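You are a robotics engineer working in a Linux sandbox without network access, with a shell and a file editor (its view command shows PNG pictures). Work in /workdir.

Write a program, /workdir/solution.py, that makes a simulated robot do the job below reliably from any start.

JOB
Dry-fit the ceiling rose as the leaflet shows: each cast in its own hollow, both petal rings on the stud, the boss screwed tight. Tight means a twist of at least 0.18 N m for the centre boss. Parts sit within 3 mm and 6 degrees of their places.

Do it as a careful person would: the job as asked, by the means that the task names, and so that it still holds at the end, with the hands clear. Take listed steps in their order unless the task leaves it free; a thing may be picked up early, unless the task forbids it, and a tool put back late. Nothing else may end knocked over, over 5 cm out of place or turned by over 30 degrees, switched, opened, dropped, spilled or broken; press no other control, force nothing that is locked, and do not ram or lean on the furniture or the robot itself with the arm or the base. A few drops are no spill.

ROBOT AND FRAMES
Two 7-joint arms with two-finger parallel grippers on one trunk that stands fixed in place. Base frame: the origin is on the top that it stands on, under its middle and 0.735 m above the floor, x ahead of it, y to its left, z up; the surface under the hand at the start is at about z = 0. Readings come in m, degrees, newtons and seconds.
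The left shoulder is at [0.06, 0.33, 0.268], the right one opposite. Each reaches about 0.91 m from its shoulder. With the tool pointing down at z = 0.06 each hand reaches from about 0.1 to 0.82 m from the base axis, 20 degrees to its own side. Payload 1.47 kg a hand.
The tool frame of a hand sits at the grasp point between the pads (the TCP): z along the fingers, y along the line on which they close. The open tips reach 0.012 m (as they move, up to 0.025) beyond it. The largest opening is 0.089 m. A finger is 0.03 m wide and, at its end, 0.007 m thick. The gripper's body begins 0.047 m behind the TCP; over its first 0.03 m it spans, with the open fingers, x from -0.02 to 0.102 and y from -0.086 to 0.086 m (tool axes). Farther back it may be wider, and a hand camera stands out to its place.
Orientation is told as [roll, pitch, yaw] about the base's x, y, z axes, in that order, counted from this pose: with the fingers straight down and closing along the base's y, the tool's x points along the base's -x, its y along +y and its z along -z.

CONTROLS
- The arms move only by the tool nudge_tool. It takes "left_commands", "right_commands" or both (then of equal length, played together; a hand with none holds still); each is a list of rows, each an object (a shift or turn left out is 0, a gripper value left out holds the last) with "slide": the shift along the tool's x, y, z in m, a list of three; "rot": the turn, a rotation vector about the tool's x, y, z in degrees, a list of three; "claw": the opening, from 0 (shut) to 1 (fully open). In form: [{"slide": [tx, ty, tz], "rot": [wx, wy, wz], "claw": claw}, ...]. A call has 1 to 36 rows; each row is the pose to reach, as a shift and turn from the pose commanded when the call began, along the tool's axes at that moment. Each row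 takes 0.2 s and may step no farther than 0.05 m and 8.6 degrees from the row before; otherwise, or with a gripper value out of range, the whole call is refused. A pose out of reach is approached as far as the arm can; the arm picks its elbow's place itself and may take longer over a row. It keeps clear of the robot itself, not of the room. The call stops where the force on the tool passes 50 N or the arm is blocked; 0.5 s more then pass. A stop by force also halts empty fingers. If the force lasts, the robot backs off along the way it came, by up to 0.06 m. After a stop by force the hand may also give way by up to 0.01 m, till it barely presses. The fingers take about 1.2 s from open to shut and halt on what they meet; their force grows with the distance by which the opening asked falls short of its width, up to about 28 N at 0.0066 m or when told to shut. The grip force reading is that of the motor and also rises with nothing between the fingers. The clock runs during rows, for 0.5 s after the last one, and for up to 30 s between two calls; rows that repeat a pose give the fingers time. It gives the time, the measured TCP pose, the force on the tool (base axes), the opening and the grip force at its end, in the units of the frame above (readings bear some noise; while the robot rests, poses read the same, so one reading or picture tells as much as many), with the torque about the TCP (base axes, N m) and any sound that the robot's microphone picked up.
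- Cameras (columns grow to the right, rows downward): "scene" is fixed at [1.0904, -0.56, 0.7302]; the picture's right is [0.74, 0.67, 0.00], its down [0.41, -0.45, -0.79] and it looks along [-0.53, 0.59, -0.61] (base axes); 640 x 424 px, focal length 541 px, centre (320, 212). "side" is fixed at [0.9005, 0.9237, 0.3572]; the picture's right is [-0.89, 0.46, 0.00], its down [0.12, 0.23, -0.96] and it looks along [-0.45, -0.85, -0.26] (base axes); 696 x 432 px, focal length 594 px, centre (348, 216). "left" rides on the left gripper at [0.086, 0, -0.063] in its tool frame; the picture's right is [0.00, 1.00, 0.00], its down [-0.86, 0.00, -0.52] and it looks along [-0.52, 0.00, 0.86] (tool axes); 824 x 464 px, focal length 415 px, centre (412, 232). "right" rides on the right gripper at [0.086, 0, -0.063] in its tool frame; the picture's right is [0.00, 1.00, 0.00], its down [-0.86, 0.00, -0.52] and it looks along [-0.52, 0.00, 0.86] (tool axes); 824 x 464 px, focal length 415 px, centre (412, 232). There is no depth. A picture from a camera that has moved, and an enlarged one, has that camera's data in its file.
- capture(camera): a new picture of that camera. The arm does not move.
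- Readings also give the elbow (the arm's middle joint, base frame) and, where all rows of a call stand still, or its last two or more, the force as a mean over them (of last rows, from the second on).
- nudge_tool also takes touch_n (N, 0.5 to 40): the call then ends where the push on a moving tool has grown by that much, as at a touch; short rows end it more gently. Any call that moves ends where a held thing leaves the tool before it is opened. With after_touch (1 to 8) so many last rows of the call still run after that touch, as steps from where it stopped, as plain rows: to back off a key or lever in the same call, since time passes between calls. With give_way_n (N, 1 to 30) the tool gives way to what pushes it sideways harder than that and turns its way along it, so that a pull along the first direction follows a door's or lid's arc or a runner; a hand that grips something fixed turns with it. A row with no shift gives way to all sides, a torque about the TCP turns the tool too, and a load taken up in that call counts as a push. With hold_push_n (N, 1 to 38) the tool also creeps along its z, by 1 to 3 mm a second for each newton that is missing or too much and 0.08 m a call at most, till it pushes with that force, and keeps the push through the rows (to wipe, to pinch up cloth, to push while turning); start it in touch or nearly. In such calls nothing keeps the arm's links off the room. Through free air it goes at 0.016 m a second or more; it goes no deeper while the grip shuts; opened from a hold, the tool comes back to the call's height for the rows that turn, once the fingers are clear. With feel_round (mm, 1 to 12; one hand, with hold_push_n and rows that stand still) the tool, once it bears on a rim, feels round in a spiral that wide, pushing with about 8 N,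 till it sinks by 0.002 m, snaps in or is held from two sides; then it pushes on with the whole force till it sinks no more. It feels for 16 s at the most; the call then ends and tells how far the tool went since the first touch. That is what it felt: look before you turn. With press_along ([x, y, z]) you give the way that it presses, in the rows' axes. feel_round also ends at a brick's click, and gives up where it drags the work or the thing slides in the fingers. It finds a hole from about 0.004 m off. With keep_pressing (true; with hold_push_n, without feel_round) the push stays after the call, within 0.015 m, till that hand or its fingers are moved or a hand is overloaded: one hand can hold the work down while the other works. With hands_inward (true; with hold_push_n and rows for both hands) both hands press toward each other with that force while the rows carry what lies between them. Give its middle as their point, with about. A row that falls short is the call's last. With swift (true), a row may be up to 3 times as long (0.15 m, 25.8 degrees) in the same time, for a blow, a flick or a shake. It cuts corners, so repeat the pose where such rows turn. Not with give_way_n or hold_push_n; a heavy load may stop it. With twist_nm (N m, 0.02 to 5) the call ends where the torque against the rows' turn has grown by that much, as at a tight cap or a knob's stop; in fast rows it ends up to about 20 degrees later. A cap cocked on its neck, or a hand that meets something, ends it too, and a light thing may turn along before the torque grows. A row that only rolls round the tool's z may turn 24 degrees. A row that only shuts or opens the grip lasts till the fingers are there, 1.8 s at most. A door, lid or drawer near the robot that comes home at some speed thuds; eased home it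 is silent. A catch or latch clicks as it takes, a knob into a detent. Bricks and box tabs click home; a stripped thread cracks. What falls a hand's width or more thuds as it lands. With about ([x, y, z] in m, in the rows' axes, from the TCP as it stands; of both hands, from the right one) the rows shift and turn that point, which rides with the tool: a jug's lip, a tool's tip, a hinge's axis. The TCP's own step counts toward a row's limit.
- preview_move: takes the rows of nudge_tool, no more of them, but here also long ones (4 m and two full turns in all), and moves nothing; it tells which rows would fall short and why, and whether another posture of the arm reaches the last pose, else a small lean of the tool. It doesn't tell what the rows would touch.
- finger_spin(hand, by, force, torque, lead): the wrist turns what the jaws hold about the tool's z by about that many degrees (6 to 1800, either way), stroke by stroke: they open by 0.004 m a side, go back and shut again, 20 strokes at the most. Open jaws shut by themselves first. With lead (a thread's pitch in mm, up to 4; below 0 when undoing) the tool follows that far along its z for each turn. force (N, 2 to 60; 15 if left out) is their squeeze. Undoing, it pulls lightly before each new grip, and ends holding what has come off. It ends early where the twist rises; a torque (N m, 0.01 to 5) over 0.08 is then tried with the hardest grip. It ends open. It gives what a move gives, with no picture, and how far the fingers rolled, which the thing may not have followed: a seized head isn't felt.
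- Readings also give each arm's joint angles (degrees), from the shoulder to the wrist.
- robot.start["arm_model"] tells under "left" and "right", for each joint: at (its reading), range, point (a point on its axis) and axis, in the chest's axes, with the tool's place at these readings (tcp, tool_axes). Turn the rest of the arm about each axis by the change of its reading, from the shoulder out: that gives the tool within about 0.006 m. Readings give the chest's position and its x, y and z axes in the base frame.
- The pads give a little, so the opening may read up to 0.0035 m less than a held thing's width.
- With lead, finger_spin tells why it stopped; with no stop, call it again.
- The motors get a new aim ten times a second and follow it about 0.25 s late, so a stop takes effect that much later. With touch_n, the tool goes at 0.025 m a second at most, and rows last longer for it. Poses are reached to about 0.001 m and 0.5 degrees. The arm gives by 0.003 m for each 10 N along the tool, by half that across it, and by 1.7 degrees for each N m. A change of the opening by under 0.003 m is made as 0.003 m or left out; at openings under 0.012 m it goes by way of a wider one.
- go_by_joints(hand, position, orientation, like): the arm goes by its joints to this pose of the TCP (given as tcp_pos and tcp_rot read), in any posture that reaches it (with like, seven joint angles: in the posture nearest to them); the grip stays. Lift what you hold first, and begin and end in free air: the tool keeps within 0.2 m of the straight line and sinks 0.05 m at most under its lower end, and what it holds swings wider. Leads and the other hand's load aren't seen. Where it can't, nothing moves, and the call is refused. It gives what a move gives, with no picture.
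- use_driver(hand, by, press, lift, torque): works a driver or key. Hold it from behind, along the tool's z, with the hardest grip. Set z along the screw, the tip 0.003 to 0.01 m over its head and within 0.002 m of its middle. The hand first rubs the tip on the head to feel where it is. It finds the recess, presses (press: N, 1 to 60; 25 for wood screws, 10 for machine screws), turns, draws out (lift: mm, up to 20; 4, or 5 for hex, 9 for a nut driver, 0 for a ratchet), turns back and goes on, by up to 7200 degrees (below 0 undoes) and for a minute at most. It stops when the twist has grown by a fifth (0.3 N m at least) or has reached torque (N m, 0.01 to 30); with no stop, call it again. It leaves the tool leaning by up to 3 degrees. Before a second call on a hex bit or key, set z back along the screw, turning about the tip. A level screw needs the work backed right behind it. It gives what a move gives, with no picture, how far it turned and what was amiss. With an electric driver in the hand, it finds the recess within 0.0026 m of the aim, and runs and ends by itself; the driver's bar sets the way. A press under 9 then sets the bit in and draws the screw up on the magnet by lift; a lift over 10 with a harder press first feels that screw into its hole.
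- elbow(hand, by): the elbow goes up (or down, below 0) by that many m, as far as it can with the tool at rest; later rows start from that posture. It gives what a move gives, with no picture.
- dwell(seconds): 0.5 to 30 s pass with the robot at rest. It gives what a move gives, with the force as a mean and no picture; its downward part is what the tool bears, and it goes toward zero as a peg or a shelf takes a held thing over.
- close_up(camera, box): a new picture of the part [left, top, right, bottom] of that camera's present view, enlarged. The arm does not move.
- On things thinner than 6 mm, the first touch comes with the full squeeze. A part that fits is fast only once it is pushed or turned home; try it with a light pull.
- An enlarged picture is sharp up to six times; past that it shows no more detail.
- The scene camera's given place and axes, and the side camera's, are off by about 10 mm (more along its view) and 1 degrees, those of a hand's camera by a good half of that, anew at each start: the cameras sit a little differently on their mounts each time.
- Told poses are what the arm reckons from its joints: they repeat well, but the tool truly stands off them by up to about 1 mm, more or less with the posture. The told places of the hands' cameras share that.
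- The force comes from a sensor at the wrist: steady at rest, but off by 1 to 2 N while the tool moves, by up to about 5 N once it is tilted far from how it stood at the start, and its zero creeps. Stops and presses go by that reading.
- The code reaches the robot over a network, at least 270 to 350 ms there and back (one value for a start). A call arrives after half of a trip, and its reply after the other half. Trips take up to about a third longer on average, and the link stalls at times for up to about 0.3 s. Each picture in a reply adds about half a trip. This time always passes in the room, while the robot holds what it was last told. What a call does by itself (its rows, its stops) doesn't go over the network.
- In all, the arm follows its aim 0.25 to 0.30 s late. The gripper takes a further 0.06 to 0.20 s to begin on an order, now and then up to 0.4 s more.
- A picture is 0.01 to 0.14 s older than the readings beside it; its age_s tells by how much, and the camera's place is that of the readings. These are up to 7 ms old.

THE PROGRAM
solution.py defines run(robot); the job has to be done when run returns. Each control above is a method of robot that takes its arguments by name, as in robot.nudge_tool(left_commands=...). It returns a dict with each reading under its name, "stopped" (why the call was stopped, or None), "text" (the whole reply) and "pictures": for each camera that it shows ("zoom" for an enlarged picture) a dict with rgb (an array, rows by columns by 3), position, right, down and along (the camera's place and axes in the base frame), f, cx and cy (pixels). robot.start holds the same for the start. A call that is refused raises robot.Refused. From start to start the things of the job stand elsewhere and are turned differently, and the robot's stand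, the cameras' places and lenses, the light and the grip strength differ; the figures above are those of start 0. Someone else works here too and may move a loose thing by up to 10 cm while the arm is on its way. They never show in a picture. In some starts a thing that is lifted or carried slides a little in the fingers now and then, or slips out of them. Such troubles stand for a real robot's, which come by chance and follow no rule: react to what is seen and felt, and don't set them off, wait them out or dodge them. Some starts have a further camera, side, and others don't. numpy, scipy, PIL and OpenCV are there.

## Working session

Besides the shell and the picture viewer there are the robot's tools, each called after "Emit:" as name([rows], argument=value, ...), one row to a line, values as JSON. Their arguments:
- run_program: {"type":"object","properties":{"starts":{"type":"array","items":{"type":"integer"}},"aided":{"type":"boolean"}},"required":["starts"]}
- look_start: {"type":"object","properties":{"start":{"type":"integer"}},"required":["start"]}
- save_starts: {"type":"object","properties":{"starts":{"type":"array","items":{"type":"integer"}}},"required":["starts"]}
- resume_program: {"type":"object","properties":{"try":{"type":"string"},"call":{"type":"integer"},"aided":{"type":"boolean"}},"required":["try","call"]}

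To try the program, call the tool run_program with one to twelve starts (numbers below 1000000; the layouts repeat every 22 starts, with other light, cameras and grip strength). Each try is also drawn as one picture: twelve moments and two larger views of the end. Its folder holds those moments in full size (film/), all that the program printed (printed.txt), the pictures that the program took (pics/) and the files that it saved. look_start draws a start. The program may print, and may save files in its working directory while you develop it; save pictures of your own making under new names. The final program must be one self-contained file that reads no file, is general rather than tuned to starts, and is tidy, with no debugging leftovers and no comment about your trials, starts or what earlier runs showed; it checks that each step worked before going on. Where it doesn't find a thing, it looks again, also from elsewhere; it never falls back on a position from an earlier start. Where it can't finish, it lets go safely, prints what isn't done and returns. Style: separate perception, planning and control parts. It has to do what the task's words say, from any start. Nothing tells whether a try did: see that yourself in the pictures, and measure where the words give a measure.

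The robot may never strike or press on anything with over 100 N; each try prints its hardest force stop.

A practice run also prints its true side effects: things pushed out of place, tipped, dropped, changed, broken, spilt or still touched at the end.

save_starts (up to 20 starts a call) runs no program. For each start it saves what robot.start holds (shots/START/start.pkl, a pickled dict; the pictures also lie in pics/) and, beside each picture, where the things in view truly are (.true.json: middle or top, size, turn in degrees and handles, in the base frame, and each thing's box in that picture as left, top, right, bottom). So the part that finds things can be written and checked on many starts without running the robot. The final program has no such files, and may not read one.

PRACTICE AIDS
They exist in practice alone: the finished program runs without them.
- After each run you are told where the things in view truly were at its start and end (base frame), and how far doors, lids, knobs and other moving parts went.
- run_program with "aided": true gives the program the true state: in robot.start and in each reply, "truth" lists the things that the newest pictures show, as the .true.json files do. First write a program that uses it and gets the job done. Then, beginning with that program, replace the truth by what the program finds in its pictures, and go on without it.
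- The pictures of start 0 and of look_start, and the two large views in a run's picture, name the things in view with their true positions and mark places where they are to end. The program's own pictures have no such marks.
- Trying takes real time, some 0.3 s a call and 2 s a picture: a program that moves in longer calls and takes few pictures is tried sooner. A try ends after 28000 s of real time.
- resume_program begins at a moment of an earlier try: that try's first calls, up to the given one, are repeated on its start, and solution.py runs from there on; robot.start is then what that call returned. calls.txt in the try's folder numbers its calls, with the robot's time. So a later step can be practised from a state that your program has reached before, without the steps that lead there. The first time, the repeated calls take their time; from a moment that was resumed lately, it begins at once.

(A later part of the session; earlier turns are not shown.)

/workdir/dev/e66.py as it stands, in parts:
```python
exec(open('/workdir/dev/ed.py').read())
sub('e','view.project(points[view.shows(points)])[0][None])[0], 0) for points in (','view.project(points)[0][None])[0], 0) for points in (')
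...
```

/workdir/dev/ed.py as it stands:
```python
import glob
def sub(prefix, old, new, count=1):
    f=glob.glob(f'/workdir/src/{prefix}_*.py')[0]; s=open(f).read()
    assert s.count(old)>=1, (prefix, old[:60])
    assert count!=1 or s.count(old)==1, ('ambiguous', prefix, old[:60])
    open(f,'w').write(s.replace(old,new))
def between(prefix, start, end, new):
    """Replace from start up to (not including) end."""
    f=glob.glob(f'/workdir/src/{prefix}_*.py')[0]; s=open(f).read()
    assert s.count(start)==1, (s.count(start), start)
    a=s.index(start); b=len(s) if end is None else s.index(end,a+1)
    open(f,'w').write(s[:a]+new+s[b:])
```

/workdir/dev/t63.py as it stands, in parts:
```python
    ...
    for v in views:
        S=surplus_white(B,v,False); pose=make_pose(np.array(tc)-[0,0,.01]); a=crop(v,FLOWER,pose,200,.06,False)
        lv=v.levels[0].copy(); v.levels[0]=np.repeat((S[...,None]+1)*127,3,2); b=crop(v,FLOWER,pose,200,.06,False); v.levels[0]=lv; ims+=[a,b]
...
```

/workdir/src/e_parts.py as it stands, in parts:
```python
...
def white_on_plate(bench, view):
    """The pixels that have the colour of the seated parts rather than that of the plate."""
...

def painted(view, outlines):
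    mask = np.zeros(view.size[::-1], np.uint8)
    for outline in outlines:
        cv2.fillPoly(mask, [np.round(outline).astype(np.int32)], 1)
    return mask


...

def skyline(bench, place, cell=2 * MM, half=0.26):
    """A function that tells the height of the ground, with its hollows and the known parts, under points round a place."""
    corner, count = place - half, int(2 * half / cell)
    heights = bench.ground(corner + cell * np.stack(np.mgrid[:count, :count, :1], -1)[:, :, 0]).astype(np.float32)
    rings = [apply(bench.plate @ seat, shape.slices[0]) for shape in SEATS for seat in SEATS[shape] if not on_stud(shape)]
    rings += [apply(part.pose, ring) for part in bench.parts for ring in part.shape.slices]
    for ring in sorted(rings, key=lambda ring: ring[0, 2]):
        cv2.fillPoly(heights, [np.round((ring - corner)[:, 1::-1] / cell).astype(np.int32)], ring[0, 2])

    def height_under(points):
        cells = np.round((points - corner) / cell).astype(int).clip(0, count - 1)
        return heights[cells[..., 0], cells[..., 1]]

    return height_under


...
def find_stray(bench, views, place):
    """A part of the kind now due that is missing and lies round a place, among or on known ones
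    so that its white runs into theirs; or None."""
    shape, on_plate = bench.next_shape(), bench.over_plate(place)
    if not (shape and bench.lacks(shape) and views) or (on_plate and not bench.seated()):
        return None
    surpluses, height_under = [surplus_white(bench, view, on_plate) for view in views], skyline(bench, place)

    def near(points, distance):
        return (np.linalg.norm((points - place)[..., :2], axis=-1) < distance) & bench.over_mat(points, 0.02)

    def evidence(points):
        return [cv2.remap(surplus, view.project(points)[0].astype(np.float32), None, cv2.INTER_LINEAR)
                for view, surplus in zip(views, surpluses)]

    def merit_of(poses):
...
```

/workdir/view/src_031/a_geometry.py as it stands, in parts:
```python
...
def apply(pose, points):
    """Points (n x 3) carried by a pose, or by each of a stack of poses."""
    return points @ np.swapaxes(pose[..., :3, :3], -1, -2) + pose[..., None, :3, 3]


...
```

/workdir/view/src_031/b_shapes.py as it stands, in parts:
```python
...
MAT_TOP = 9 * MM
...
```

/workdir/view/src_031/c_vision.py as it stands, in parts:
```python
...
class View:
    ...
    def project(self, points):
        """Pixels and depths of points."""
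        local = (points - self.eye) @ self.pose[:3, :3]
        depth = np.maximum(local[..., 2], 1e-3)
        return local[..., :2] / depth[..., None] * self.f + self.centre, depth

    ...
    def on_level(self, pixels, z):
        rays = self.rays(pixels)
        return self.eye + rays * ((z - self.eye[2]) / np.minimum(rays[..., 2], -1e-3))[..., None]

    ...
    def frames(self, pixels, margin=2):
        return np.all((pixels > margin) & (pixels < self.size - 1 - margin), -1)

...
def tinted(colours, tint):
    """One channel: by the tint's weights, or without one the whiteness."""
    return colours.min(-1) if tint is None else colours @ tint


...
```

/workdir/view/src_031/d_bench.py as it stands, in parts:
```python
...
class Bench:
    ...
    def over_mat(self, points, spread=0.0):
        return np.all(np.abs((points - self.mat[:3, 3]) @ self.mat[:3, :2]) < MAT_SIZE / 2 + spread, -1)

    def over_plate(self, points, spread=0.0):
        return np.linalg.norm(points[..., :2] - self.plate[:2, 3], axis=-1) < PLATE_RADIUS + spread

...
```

View /workdir/view/a.png

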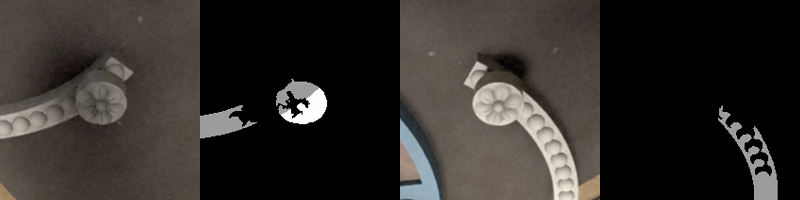

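```bash
cd /workdir && python - <<'E'
exec(open('/workdir/dev/ed.py').read())
between('e','''def painted(''','''def skyline(''','''def white_on_mat(view):
    """The pixels that are much whiter than the ground round them."""
    white = tinted(view.levels[0], None)
    return white > 1.7 * cv2.morphologyEx(cv2.blur(white, (9, 9)), cv2.MORPH_OPEN, np.ones((101, 101)))


def surplus_white(bench, view, white):
    """For each pixel: 1 where it is white though no known part is there, 0 where one is, -1 where it is not white."""
    known = np.zeros(white.shape, np.uint8)
    for part in bench.parts:
        for ring in part.shape.slices if view.frames(view.project(part.middle)[0], -100) else ():
            cv2.fillPoly(known, [np.round(view.project(apply(part.pose, ring))[0]).astype(np.int32)], 1)
    return np.where(white, 1.0 - cv2.dilate(known, np.ones((3, 3))), -1).astype(np.float32)


''')
sub('e','''    surpluses, height_under = [surplus_white(bench, view, on_plate) for view in views], skyline(bench, place)
''','''    surpluses = [surplus_white(bench, view, white_on_plate(bench, view) if on_plate else white_on_mat(view)) for view in views]
    height_under = skyline(bench, place)
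''')
sub('e',"""        return (np.linalg.norm((points - place)[..., :2], axis=-1) < distance) & bench.over_mat(points, 0.02)
""","""        level_gap = np.linalg.norm((points - place)[..., :2], axis=-1)
        return (level_gap < distance) & bench.over_mat(points, 0.01) & (on_plate | ~bench.over_plate(points, -0.02))
""")
E
sed -i 's/S=surplus_white(B,v,False)/S=surplus_white(B,v,white_on_mat(v))/' dev/t63.py && python dev/t63.py | cut -c1-200 | head -8;  python dev/t62.py '03[01]*' | cut -c1-200 | awk '{print}' | grep "None FP\|had \[\]\|FP ("
```

```text
031_start22
   STRAY seeds 2413
   STRAY guess [ 0.3085 -0.1634  0.0321] 34 0.92 [ 0.304  -0.1647  0.0318] tilt 29 yaw -126 sc 0.15 merit -2.00
   STRAY guess [ 0.3022 -0.1635  0.0222] 59 1.00 [ 0.3037 -0.1569  0.0223] tilt 63 yaw -93 sc 0.26 merit 0.95
   STRAY guess [ 0.3029 -0.1626  0.0228] 60 0.99 [ 0.3    -0.1598  0.0228] tilt 53 yaw 72 sc 0.28 merit -2.00
   STRAY guess [ 0.3023 -0.1592  0.0224] 60 0.99 [ 0.2996 -0.16    0.0224] tilt 52 yaw -83 sc 0.29 merit -2.00
   STRAY guess [ 0.3068 -0.1655  0.0268] 59 1.00 [ 0.299  -0.1751  0.0176] tilt 62 yaw 84 sc 0.15 merit -2.00
   STRAY guess [ 0.3136 -0.1661  0.0322] 147 0.91 [ 0.3104 -0.1653  0.0293] tilt 162 yaw 24 sc 0.20 merit 0.84
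30_start23 94 broad  true ([0.606, 0.172, 0.019], 0, 176.0) had [0.73] found ([0.571, 0.132, 0.02], 179, 157, 0.65) FP ([0.621, -0.033, 0.042], 126, 101, 0.44) 3s
30_start23 185 broad  true ([0.575, 0.182, 0.02], 180, -152.0) had [0.78] found None FP None 3s
30_start23 535 flower true ([0.56, 0.12, 0.019], 0, -164.0) had [0.78] found ([0.559, 0.119, 0.019], 0, 17, 0.8) FP ([0.684, 0.013, 0.017], 40, -147, 0.53) 3s
30_start29 196 slim l true ([0.663, 0.233, 0.019], 0, 16.0) had [0.74] found ([0.663, 0.234, 0.019], 0, 16, 0.74) FP ([0.691, 0.107, 0.011], 98, -91, 0.46) 3s
30_start31 120 slim l true ([0.478, 0.012, 0.019], 0, 149.0) had [0.79] found None FP None 3s
30_start32 281 slim l true ([0.754, 0.301, -0.724], 0, 86.0) had [] found ([0.69, 0.051, 0.011], 94, 89, 0.75) FP None 3s
31_start22 312 flower true ([0.439, -0.176, 0.038], 0, 67.0) had [] found None FP None 3s
31_start27 342 flower true ([0.567, -0.377, 0.019], 180, -149.0) had [] found ([0.57, -0.373, 0.027], 57, -86, 0.49) FP None 3s
31_start28 102 broad  true ([0.455, 0.023, 0.019], 0, -121.0) had [0.65] found ([0.455, 0.025, 0.019], 0, -121, 0.66) FP ([0.563, -0.062, 0.047], 52, 148, 0.47) 4s
31_start33 128 slim l true ([0.391, 0.071, 0.019], 0, -149.0) had [0.73] found None FP None 3s
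31_start33 569 small  true [] had [0.82] found None FP None 3s
31_start34 86 broad  true ([0.512, 0.117, 0.03], 20, -133.0) had [] found ([0.512, 0.115, 0.03], 19, -133, 0.84) FP None 4s
31_start34 281 beaded true ([0.572, -0.254, 0.027], 22, -122.0) had [] found ([0.572, -0.254, 0.027], 21, -122, 0.74) FP None 8s
31_start35 60 broad  true ([0.528, 0.232, 0.02], 180, 136.0) had [0.76] found ([0.525, 0.236, 0.023], 158, 133, 0.43) FP ([0.581, 0.034, 0.041], 135, -46, 0.56) 4s
```

View /workdir/view/a.png

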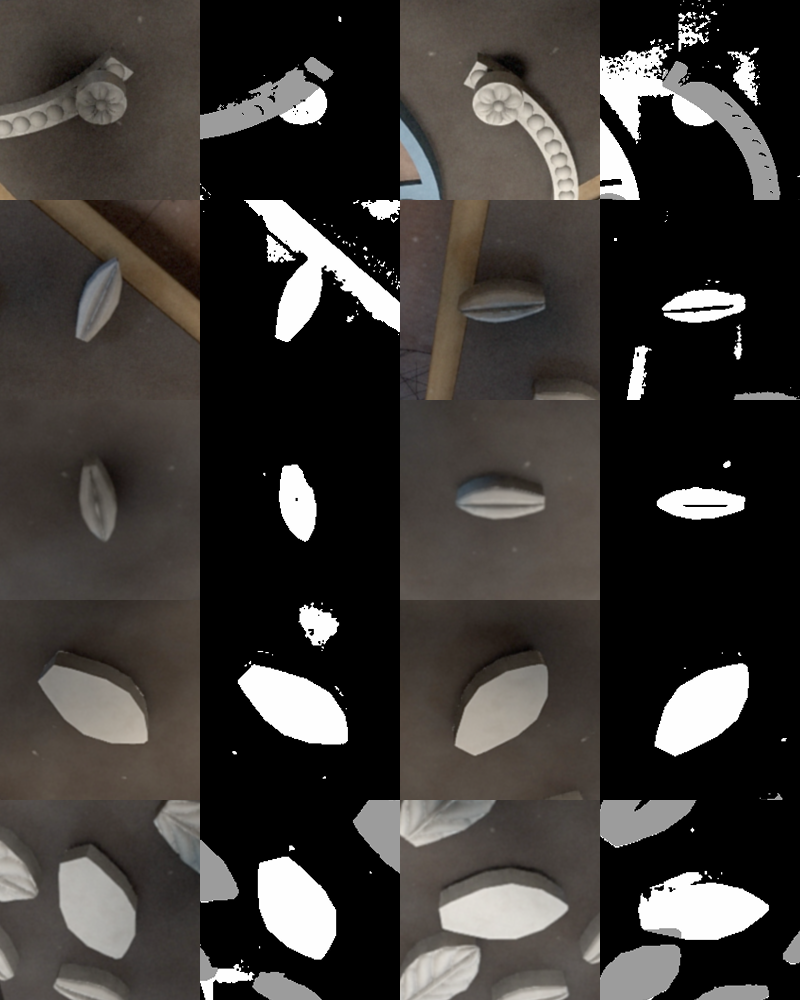

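```bash
cd /workdir && python - <<'E'
exec(open('/workdir/dev/ed.py').read())
between('e','''def white_on_mat(''','''def surplus_white(''','''def white_on_mat(bench, view):
    """The pixels on the mat that are much whiter than what is mostly round them."""
    white = tinted(view.levels[0], None).clip(0, 255).astype(np.uint8)
    ground = view.on_level(np.indices(view.size).T, MAT_TOP)
    return (white > 1.6 * cv2.medianBlur(white, 151)) & bench.over_mat(ground) & ~bench.over_plate(ground, 0.01)


''')
sub('e','''    surpluses = [surplus_white(bench, view, white_on_plate(bench, view) if on_plate else white_on_mat(view)) for view in views]
    height_under = skyline(bench, place)
''','''    white_in, height_under = white_on_plate if on_plate else white_on_mat, skyline(bench, place)
    surpluses = [surplus_white(bench, view, white_in(bench, view)) for view in views]
''')
sub('e',"""        level_gap = np.linalg.norm((points - place)[..., :2], axis=-1)
        return (level_gap < distance) & bench.over_mat(points, 0.01) & (on_plate | ~bench.over_plate(points, -0.02))
""","""        return np.linalg.norm((points - place)[..., :2], axis=-1) < distance
""")
E
grep -n "def on_level" -A8 src/c_vision.py; grep -n "def rays" -A6 src/c_vision.py; sed -i 's/white_on_mat(v)/white_on_mat(B,v)/' dev/t63.py && python dev/t63.py | cut -c1-200 | head -8;  python dev/t62.py '03[01]*' | cut -c1-200 | awk '{print}' | grep "None FP\|had \[\]\|FP ("
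```

```text
55:    def on_level(self, pixels, z):
56-        rays = self.rays(pixels)
57-        return self.eye + rays * ((z - self.eye[2]) / np.minimum(rays[..., 2], -1e-3))[..., None]
58-
59-    def colours(self, pixels, level=0):
60-        """Colours at an (n x m x 2) array of pixels, from a picture halved so many times."""
61-        while len(self.levels) <= level:
62-            self.levels.append(cv2.pyrDown(self.levels[-1]))
63-        where = (pixels / 2 ** level).clip(-9, 9999).astype(np.float32)
51:    def rays(self, pixels):
52-        flat = (np.asarray(pixels, float) - self.centre) / self.f
53-        return flat @ self.pose[:3, :2].T + self.pose[:3, 2]
54-
55-    def on_level(self, pixels, z):
56-        rays = self.rays(pixels)
57-        return self.eye + rays * ((z - self.eye[2]) / np.minimum(rays[..., 2], -1e-3))[..., None]
031_start22
   STRAY seeds 79
   STRAY guess [ 0.4407 -0.1756  0.0388] 2 0.18 [ 0.4401 -0.1753  0.0386] tilt 3 yaw 127 sc 0.86 merit 0.13
   STRAY guess [ 0.4418 -0.1785  0.0431] 52 0.25 [ 0.4385 -0.1765  0.0417] tilt 41 yaw -39 sc 0.51 merit 0.15
   STRAY guess [ 0.4386 -0.1782  0.0426] 51 0.23 [ 0.4382 -0.1759  0.0415] tilt 42 yaw -0 sc 0.51 merit 0.22
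   STRAY guess [ 0.4432 -0.1786  0.0433] 92 0.33 [ 0.4444 -0.1762  0.0412] tilt 94 yaw 40 sc 0.43 merit 0.18
   STRAY guess [ 0.4421 -0.1775  0.0418] 94 0.31 [ 0.443  -0.1781  0.0439] tilt 103 yaw -118 sc 0.39 merit 0.17
   STRAY guess [ 0.4406 -0.1772  0.0405] 136 0.21 [ 0.4406 -0.1752  0.0396] tilt 145 yaw -171 sc 0.47 merit 0.14
30_start23 185 broad  true ([0.575, 0.182, 0.02], 180, -152.0) had [0.78] found None FP None 4s
30_start31 120 slim l true ([0.478, 0.012, 0.019], 0, 149.0) had [0.79] found None FP None 3s
30_start32 281 slim l true ([0.754, 0.301, -0.724], 0, 86.0) had [] found None FP None 0s
31_start22 312 flower true ([0.439, -0.176, 0.038], 0, 67.0) had [] found ([0.44, -0.175, 0.039], 3, 127, 0.86) FP None 2s
31_start27 342 flower true ([0.567, -0.377, 0.019], 180, -149.0) had [] found ([0.566, -0.377, 0.029], 25, 47, 0.58) FP None 2s
31_start34 86 broad  true ([0.512, 0.117, 0.03], 20, -133.0) had [] found None FP None 3s
31_start34 281 beaded true ([0.572, -0.254, 0.027], 22, -122.0) had [] found ([0.572, -0.254, 0.027], 21, -122, 0.74) FP None 6s
31_start35 60 broad  true ([0.528, 0.232, 0.02], 180, 136.0) had [0.76] found None FP None 3s
```

```bash
cd /workdir && ls && wc -l src/* && cat build.py && ls runs | tail -30
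```

```text
__pycache__
build.py
dev
lg
lst.py
mont.py
ortho.py
pics
runs
shots
solution.py
src
start0
view
   123 src/a_geometry.py
   256 src/b_shapes.py
   200 src/c_vision.py
   161 src/d_bench.py
   460 src/e_parts.py
   100 src/f_kinematics.py
   316 src/g_paths.py
   351 src/h_grasps.py
   102 src/j_control.py
   459 src/k_job.py
  2528 total
"""python build.py          -> tidy self-contained solution.py
   python build.py dev      -> self-contained snapshot with logging hooks
   python build.py RUN K    -> the same, resuming from checkpoint K of RUN"""
import glob, re, sys, ast
src=''.join(open(f).read() for f in sorted(glob.glob('/workdir/src/[a-z]_*.py')))
if len(sys.argv)==1:
    out=[]
    for l in src.split('\n'):
        if re.match(r'\s*(if [\w.]+: )?(log|mark|checkpoint)\(',l) or 'INJECT(' in l: continue
        out.append(l)
    src=re.sub(r'\n{4,}','\n\n\n','\n'.join(out))
    assert not re.search(r'(?<![\w.])(log|mark|tw|checkpoint)\(',src)
else:
    src+='\n\n'+open('/workdir/dev/hooks.py').read()
    if len(sys.argv)>2:
        extra=sys.argv[3] if len(sys.argv)>3 else 'pass'
        src+=f'''
def _run(robot):
    job=Job(robot); restore(job,{sys.argv[1]!r},{sys.argv[2]}); {extra}
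    job.assemble(); job.finish(); print(job.left_to_do())
'''
ast.parse(src); open('/workdir/solution.py','w').write(src); print(len(src.split('\n')),'lines')
026_start15
026_start16
026_start17
026_start3
026_start4
026_start5
026_start9
027_start6
028_start18
029_start11
029_start14
029_start19
029_start20
029_start21
029_start6
030_start23
030_start25
030_start26
030_start29
030_start31
030_start32
031_start22
031_start24
031_start27
031_start28
031_start30
031_start33
031_start34
031_start35
032_start34
```

```bash
cd /workdir && cat dev/hooks.py && cat lg
```

```text
# development only: logging of calls and pictures
import pickle, time, sys, glob
LOG=open('log.txt','w',buffering=1); T0=time.time(); SHOTS=[]
np.set_printoptions(precision=4,suppress=True,linewidth=200)
def log(*a): print('[%4.0f]'%(time.time()-T0),*a,file=LOG)
_call=Hands.call
def call(self,control,**kw):
    hand=kw.get('hand') or ('left' if 'left_commands' in kw else 'right'); t0=self.readings['time']
    try: r=_call(self,control,**kw)
    except Hitch as e: log('   REFUSED',control,hand,e,np.round(kw.get('like',0))); raise
    R=self.readings; x=''
    if 'like' in kw: x='dq %s err %s'%(np.round(self.joints(hand)-kw['like'])[:3],np.round((self.tool(hand)[:3,3]-kw['position'])*1000,1))
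    else: x=str({k:(v if not k.endswith('commands') else (len(v),np.round(v[-1].get('slide',0),4).tolist(),v[-1].get('claw'))) for k,v in kw.items()})
    log('   #%d'%self.robot_calls(),control[:5],hand[0],'%.1fs'%(R['time']-t0),np.round(self.joints(hand)).astype(int).tolist(),R[hand+'_tcp_pos'],'op',R[hand+'_opening'],R[hand+'_grip_force'],'F',R[hand+'_force'],x,r or '')
    if 'sound' in R['text'] or 'hear' in R['text']: log('      TEXT',' | '.join(l for l in R['text'].split('\n') if not l.startswith(('left_','right_','chest','time'))))
    return r
NC=[0]
def robot_calls(self): NC[0]+=1; return NC[0]
Hands.call=call; Hands.robot_calls=robot_calls
_vi=View.__init__
def vi(self,picture,mount_error=np.eye(4),tool=None,opening=FULL_OPENING):
    _vi(self,picture,mount_error,tool,opening); self.id=len(SHOTS)
    p={k:v for k,v in picture.items() if k!='rgb'}; p['png']=cv2.imencode('.jpg',picture['rgb'],[cv2.IMWRITE_JPEG_QUALITY,97,cv2.IMWRITE_JPEG_SAMPLING_FACTOR,cv2.IMWRITE_JPEG_SAMPLING_FACTOR_444])[1]
    SHOTS.append(dict(picture=p,mount=mount_error,tool=tool,opening=opening))
View.__init__=vi
_look=Hands.look
def look(self,camera):
    self.robot=Spy(self.robot); v=_look(self,camera); T=self.robot.last.get('truth'); self.robot=self.robot.robot
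    SHOTS[v.id]['cam']=camera; SHOTS[v.id]['truth']=T; log('   #%d'%self.robot_calls(),'view',v.id,camera)
    if T and v.tool is not None:
        t=min(T,key=lambda t:np.linalg.norm(np.array(t['centre'])-v.tool[:3,3])); c=apply(inverse(v.tool),np.array([t['centre']]))[0]
        if np.linalg.norm(c)<.045: log('      TRUE in tool',t['name'],np.round(c*1000,1),'yaw %.1f'%((t['yaw']-yaw_of(v.tool)+180)%360-180),'tilt',t['tilt'])
    return v
class Spy:
    def __init__(s,robot): s.robot=robot
    def __getattr__(s,n):
        def f(**kw): s.last=getattr(s.robot,n)(**kw); return s.last
        return f
Hands.look=look
def dump(job,**kw):
    b=job.bench
    pickle.dump(dict(shots=SHOTS,marks=MARKS,mount=job.hands.mount_error,joints={h:job.hands.joints(h) for h in HANDS},bench=b and dict(plate=b.plate,mat=b.mat,leaflet=b.leaflet,parts=[(p.shape.name,p.pose,p.score,p.seat) for p in b.parts]),**kw),open('dump.pkl','wb'))
MARKS=[]
def mark(view,part,plate=None): MARKS.append((len(SHOTS)-1 if view is None else view.id,part.shape.name,part.pose,plate))
def tw(a,b): return np.round(twist_between(a,b,a[:3,3])*[1e3,1e3,1e3,57.3,57.3,57.3],1)

CHECKS={}
def packp(p): return (p.shape.name,p.pose,p.score,p.seat)
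def checkpoint(job):
    b=job.bench; l=job.load
    CHECKS[NC[0]]=dict(plate=b.plate,mat=b.mat,leaflet=b.leaflet,parts=[packp(p) for p in b.parts],mount=dict(job.hands.mount_error),active=job.active,load=l and (l.hand,packp(l.part),l.width))
    log('CHECK',NC[0]); pickle.dump(CHECKS,open('checks.pkl','wb'))
def restore(job,run,k):
    c=pickle.load(open((glob.glob(f'/workdir/runs/{run}/checks.pkl') or glob.glob(f'/workdir/runs/{run}*/checks.pkl'))[0],'rb'))[k]; N={s.name:s for s in SEATS}
    un=lambda n,p,sc,se: Part(N[n],p,sc,se)
    job.bench=Bench(c['plate'],c['mat'],c['leaflet'],0.003,[un(*p) for p in c['parts']]); job.hands.mount_error=c['mount']; job.active=c["active"]; NC[0]=k; job.surveyed=True
    if c['load']: job.load=Load(c['load'][0],un(*c['load'][1]),c['load'][2])

RNG=np.random.default_rng(1); ERR=0
def INJECT(goal):
    if not ERR: return goal
    e=at_height(arc(ERR*MM,RNG.uniform(0,360,1)),0)[0]; log('INJECT',e*1000); return shifted(goal,e)

JOBS=[]; _ji=Job.__init__
def ji(self,robot): _ji(self,robot); JOBS.append(self)
Job.__init__=ji; _run=run
def run(robot):
    try: _run(robot)
    finally: dump(JOBS[-1])

REVIEW_AT=set()
_ts=Job.take_step
def ts(self):
    _ts(self)
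    n=len(self.bench.seated())
    if n in REVIEW_AT: REVIEW_AT.discard(n); log('EXTRA REVIEW',n); self.inspect_plate()
Job.take_step=ts

CHAOS=0
_go=Job.go; LOADS=[]; LASTDROP=[0]
_pis=Job.put_in_seat
def pis(self,drop): _pis(self,drop); LASTDROP[0]=0
Job.put_in_seat=pis
def chaos_go(self,hand,goal):
    if CHAOS and self.load and self.load.hand==hand and not any(l is self.load for l in LOADS):
        if not LOADS: globals()['RNG']=np.random.default_rng(int(abs(self.bench.plate[0,3])*1e7))
        LOADS.append(self.load)
        if RNG.random()<CHAOS and not LASTDROP[0]:
            LASTDROP[0]=1
            path=Router(self.reach(hand),self.hands.opening(hand),self.load.part).route(goal)
            if path is not None:
                path=np.vstack([self.hands.joints(hand),path]); s=np.r_[0,np.cumsum(np.linalg.norm(np.diff(tool_pose(hand,path)[:,:3,3],axis=0),axis=1))]
                f=min(RNG.uniform(0.06,0.24),s[-1]); j=np.array([np.interp(f,s,path[:,k]) for k in range(7)])
                for q in [*path[1:][s[1:]<f],j]: self.hands.go(hand,q)
                self.hands.set_opening(hand,self.load.width+0.012)
                log('CHAOS drop',self.load.part.shape.name,self.hands.tool(hand)[:3,3],'r %.3f'%np.linalg.norm(self.hands.tool(hand)[:2,3]-self.bench.plate[:2,3]))
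                self.check_load()
    _go(self,hand,goal)
Job.go=chaos_go
#!/bin/bash
f=runs/$1/log.txt; [ -f $f ] || f=$(ls runs/$1*/log.txt | head -1)
grep -v '   #' $f | grep -v "${2:-XXXX}" | cut -c1-${3:-170}
```

```bash
cd /workdir && python dev/t58.py '03[01]*' > view/t58_after.txt 2>&1; diff view/t58_before.txt view/t58_after.txt | head -20; mkdir -p view/src_032 && cp src/* view/src_032/ && python build.py dev && grep -n '^CHAOS' solution.py
```

```text
1c1
< 030_start23 138 broad leaf true ([0.589, 0.054, 0.037], 0, -148.0) had [0.67] found ([0.59, 0.054, 0.036], 1, -148, 0.78) 5s
---
> 030_start23 138 broad leaf true ([0.589, 0.054, 0.037], 0, -148.0) had [0.67] found ([0.59, 0.054, 0.036], 1, -148, 0.81) 5s
3,8c3,8
< 030_start23 276 slim leaf true ([0.432, -0.129, 0.037], 0, -133.0) had [0.76] found ([0.433, -0.129, 0.036], 0, -133, 0.82) 4s
< 030_start23 292 slim leaf true ([0.432, -0.121, 0.036], 36, -147.0) had [0.46] found ([0.433, -0.121, 0.037], 37, -148, 0.79) 4s
< 030_start23 375 slim leaf true ([0.519, -0.191, 0.034], 26, -166.0) had [0.65] found ([0.521, -0.191, 0.035], 25, -167, 0.83) 4s
< 030_start23 445 flower true ([0.598, -0.153, 0.037], 0, -69.0) had [0.83] found ([0.598, -0.154, 0.036], 0, 51, 0.79) 3s
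< 030_start23 461 flower true ([0.578, -0.149, 0.034], 154, 170.0) had [0.83] found ([0.578, -0.149, 0.033], 155, -170, 0.92) 3s
< 030_start23 667 boss true [] had [] found ([0.512, -0.026, 0.044], 101, 93, 0.72) 6s
---
> 030_start23 276 slim leaf true ([0.432, -0.129, 0.037], 0, -133.0) had [0.76] found ([0.433, -0.129, 0.036], 0, -133, 0.82) 5s
> 030_start23 292 slim leaf true ([0.432, -0.121, 0.036], 36, -147.0) had [0.46] found ([0.433, -0.121, 0.037], 37, -148, 0.8) 5s
> 030_start23 375 slim leaf true ([0.519, -0.191, 0.034], 26, -166.0) had [0.65] found ([0.521, -0.191, 0.035], 25, -167, 0.83) 5s
> 030_start23 445 flower true ([0.598, -0.153, 0.037], 0, -69.0) had [0.83] found ([0.598, -0.154, 0.036], 0, -129, 0.79) 4s
> 030_start23 461 flower true ([0.578, -0.149, 0.034], 154, 170.0) had [0.83] found ([0.578, -0.149, 0.033], 155, -128, 0.92) 4s
> 030_start23 667 boss true [] had [] found ([0.513, -0.026, 0.044], 97, 91, 0.74) 7s
10,31c10,31
< 030_start25 144 slim leaf true [] had [] found None 3s
2630 lines
2609:CHAOS=0
```

```bash
cd /workdir && echo BEFORE; cut -c1-175 view/t58_before.txt | sed -n 9,40p; echo AFTER; cut -c1-175 view/t58_after.txt | sed -n 9,40p
```

```text
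BEFORE
030_start25 114 broad leaf true ([0.518, -0.037, 0.043], 16, -109.0) had [0.76] found ([0.517, -0.038, 0.043], 14, -109, 0.86) 4s
030_start25 144 slim leaf true [] had [] found None 3s
030_start26 105 broad leaf true [] had [] found None 4s
030_start29 89 broad leaf true ([0.522, -0.08, 0.037], 0, -109.0) had [0.75] found ([0.522, -0.081, 0.036], 0, -109, 0.76) 4s
030_start29 106 broad leaf true ([0.502, -0.121, 0.037], 9, -142.0) had [0.73] found ([0.502, -0.122, 0.037], 8, -142, 0.87) 4s
030_start29 122 broad leaf true ([0.493, -0.144, 0.036], 9, -79.0) had [0.79] found ([0.493, -0.144, 0.036], 9, -79, 0.87) 4s
030_start29 138 broad leaf true ([0.493, -0.146, 0.036], 8, -79.0) had [0.77] found ([0.493, -0.146, 0.036], 7, -79, 0.87) 4s
030_start29 154 broad leaf true ([0.493, -0.153, 0.038], 9, -75.0) had [0.73] found ([0.493, -0.154, 0.038], 9, -76, 0.89) 4s
030_start29 226 slim leaf true ([0.559, 0.008, 0.037], 0, 39.0) had [0.8] found ([0.559, 0.007, 0.037], 3, 39, 0.92) 4s
030_start29 392 beaded border true ([0.532, -0.025, 0.037], 180, -68.0) had [] found ([0.533, -0.026, 0.036], 178, -69, 0.79) 9s
030_start29 440 beaded border true ([0.615, -0.06, 0.031], 180, -1.0) had [0.84] found ([0.616, -0.061, 0.031], 175, -1, 0.86) 8s
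030_start32 90 broad leaf true ([0.384, -0.06, 0.037], 0, -179.0) had [0.68] found ([0.384, -0.059, 0.037], 3, -179, 0.74) 4s
030_start32 130 broad leaf true ([0.434, -0.028, 0.037], 0, 179.0) had [0.71] found ([0.435, -0.028, 0.038], 6, 180, 0.79) 4s
030_start32 172 broad leaf true ([0.489, -0.143, 0.035], 8, -103.0) had [0.77] found ([0.487, -0.143, 0.036], 6, -103, 0.83) 4s
031_start22 197 slim leaf true ([0.441, -0.01, 0.032], 132, -139.0) had [0.75] found ([0.442, -0.009, 0.032], 128, -139, 0.89) 4s
031_start24 239 flower true ([0.455, -0.189, 0.037], 0, -11.0) had [0.79] found ([0.455, -0.191, 0.04], 37, 21, 0.52) 3s
031_start27 107 broad leaf true ([0.553, -0.032, 0.037], 0, -111.0) had [0.82] found ([0.554, -0.029, 0.036], 0, -111, 0.81) 4s
031_start27 188 broad leaf true ([0.556, 0.01, 0.037], 0, 46.0) had [0.76] found ([0.557, 0.012, 0.036], 0, 46, 0.76) 4s
031_start28 73 broad leaf true [] had [] found None 3s
031_start33 316 flower true [] had [] found None 3s
031_start33 527 beaded border true ([0.613, -0.278, 0.037], 0, -52.0) had [0.89] found ([0.612, -0.278, 0.036], 0, -52, 0.89) 8s
031_start34 86 broad leaf true ([0.512, 0.117, 0.03], 20, -133.0) had [] found ([0.511, 0.115, 0.03], 18, -133, 0.82) 4s
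031_start34 536 beaded border true [] had [] found None 10s
AFTER
030_start25 114 broad leaf true ([0.518, -0.037, 0.043], 16, -109.0) had [0.76] found ([0.517, -0.038, 0.043], 14, -109, 0.86) 4s
030_start25 144 slim leaf true [] had [] found None 0s
030_start26 105 broad leaf true [] had [] found None 0s
030_start29 89 broad leaf true ([0.522, -0.08, 0.037], 0, -109.0) had [0.75] found ([0.522, -0.081, 0.036], 0, -109, 0.76) 5s
030_start29 106 broad leaf true ([0.502, -0.121, 0.037], 9, -142.0) had [0.73] found ([0.502, -0.122, 0.037], 8, -142, 0.87) 5s
030_start29 122 broad leaf true ([0.493, -0.144, 0.036], 9, -79.0) had [0.79] found ([0.493, -0.144, 0.036], 9, -79, 0.87) 5s
030_start29 138 broad leaf true ([0.493, -0.146, 0.036], 8, -79.0) had [0.77] found ([0.493, -0.146, 0.036], 7, -79, 0.86) 4s
030_start29 154 broad leaf true ([0.493, -0.153, 0.038], 9, -75.0) had [0.73] found ([0.493, -0.154, 0.038], 9, -76, 0.89) 5s
030_start29 226 slim leaf true ([0.559, 0.008, 0.037], 0, 39.0) had [0.8] found ([0.559, 0.007, 0.036], 0, 39, 0.82) 4s
030_start29 392 beaded border true ([0.532, -0.025, 0.037], 180, -68.0) had [] found ([0.533, -0.026, 0.036], 179, -69, 0.79) 10s
030_start29 440 beaded border true ([0.615, -0.06, 0.031], 180, -1.0) had [0.84] found ([0.616, -0.061, 0.031], 175, -1, 0.85) 10s
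030_start32 90 broad leaf true ([0.384, -0.06, 0.037], 0, -179.0) had [0.68] found ([0.384, -0.059, 0.037], 3, -179, 0.74) 5s
030_start32 130 broad leaf true ([0.434, -0.028, 0.037], 0, 179.0) had [0.71] found ([0.435, -0.028, 0.038], 6, 179, 0.79) 5s
030_start32 172 broad leaf true ([0.489, -0.143, 0.035], 8, -103.0) had [0.77] found ([0.487, -0.143, 0.036], 6, -103, 0.83) 5s
031_start22 197 slim leaf true ([0.441, -0.01, 0.032], 132, -139.0) had [0.75] found None 0s
031_start24 239 flower true ([0.455, -0.189, 0.037], 0, -11.0) had [0.79] found ([0.454, -0.19, 0.039], 37, 118, 0.52) 3s
031_start27 107 broad leaf true ([0.553, -0.032, 0.037], 0, -111.0) had [0.82] found ([0.554, -0.029, 0.036], 0, -111, 0.81) 5s
031_start27 188 broad leaf true ([0.556, 0.01, 0.037], 0, 46.0) had [0.76] found ([0.557, 0.012, 0.036], 0, 46, 0.76) 5s
031_start28 73 broad leaf true [] had [] found None 0s
031_start33 316 flower true [] had [] found None 0s
031_start33 527 beaded border true ([0.613, -0.278, 0.037], 0, -52.0) had [0.89] found ([0.612, -0.278, 0.036], 0, -52, 0.89) 10s
031_start34 86 broad leaf true ([0.512, 0.117, 0.03], 20, -133.0) had [] found ([0.511, 0.116, 0.03], 18, 48, 0.6) 5s
031_start34 536 beaded border true [] had [] found None 11s
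```

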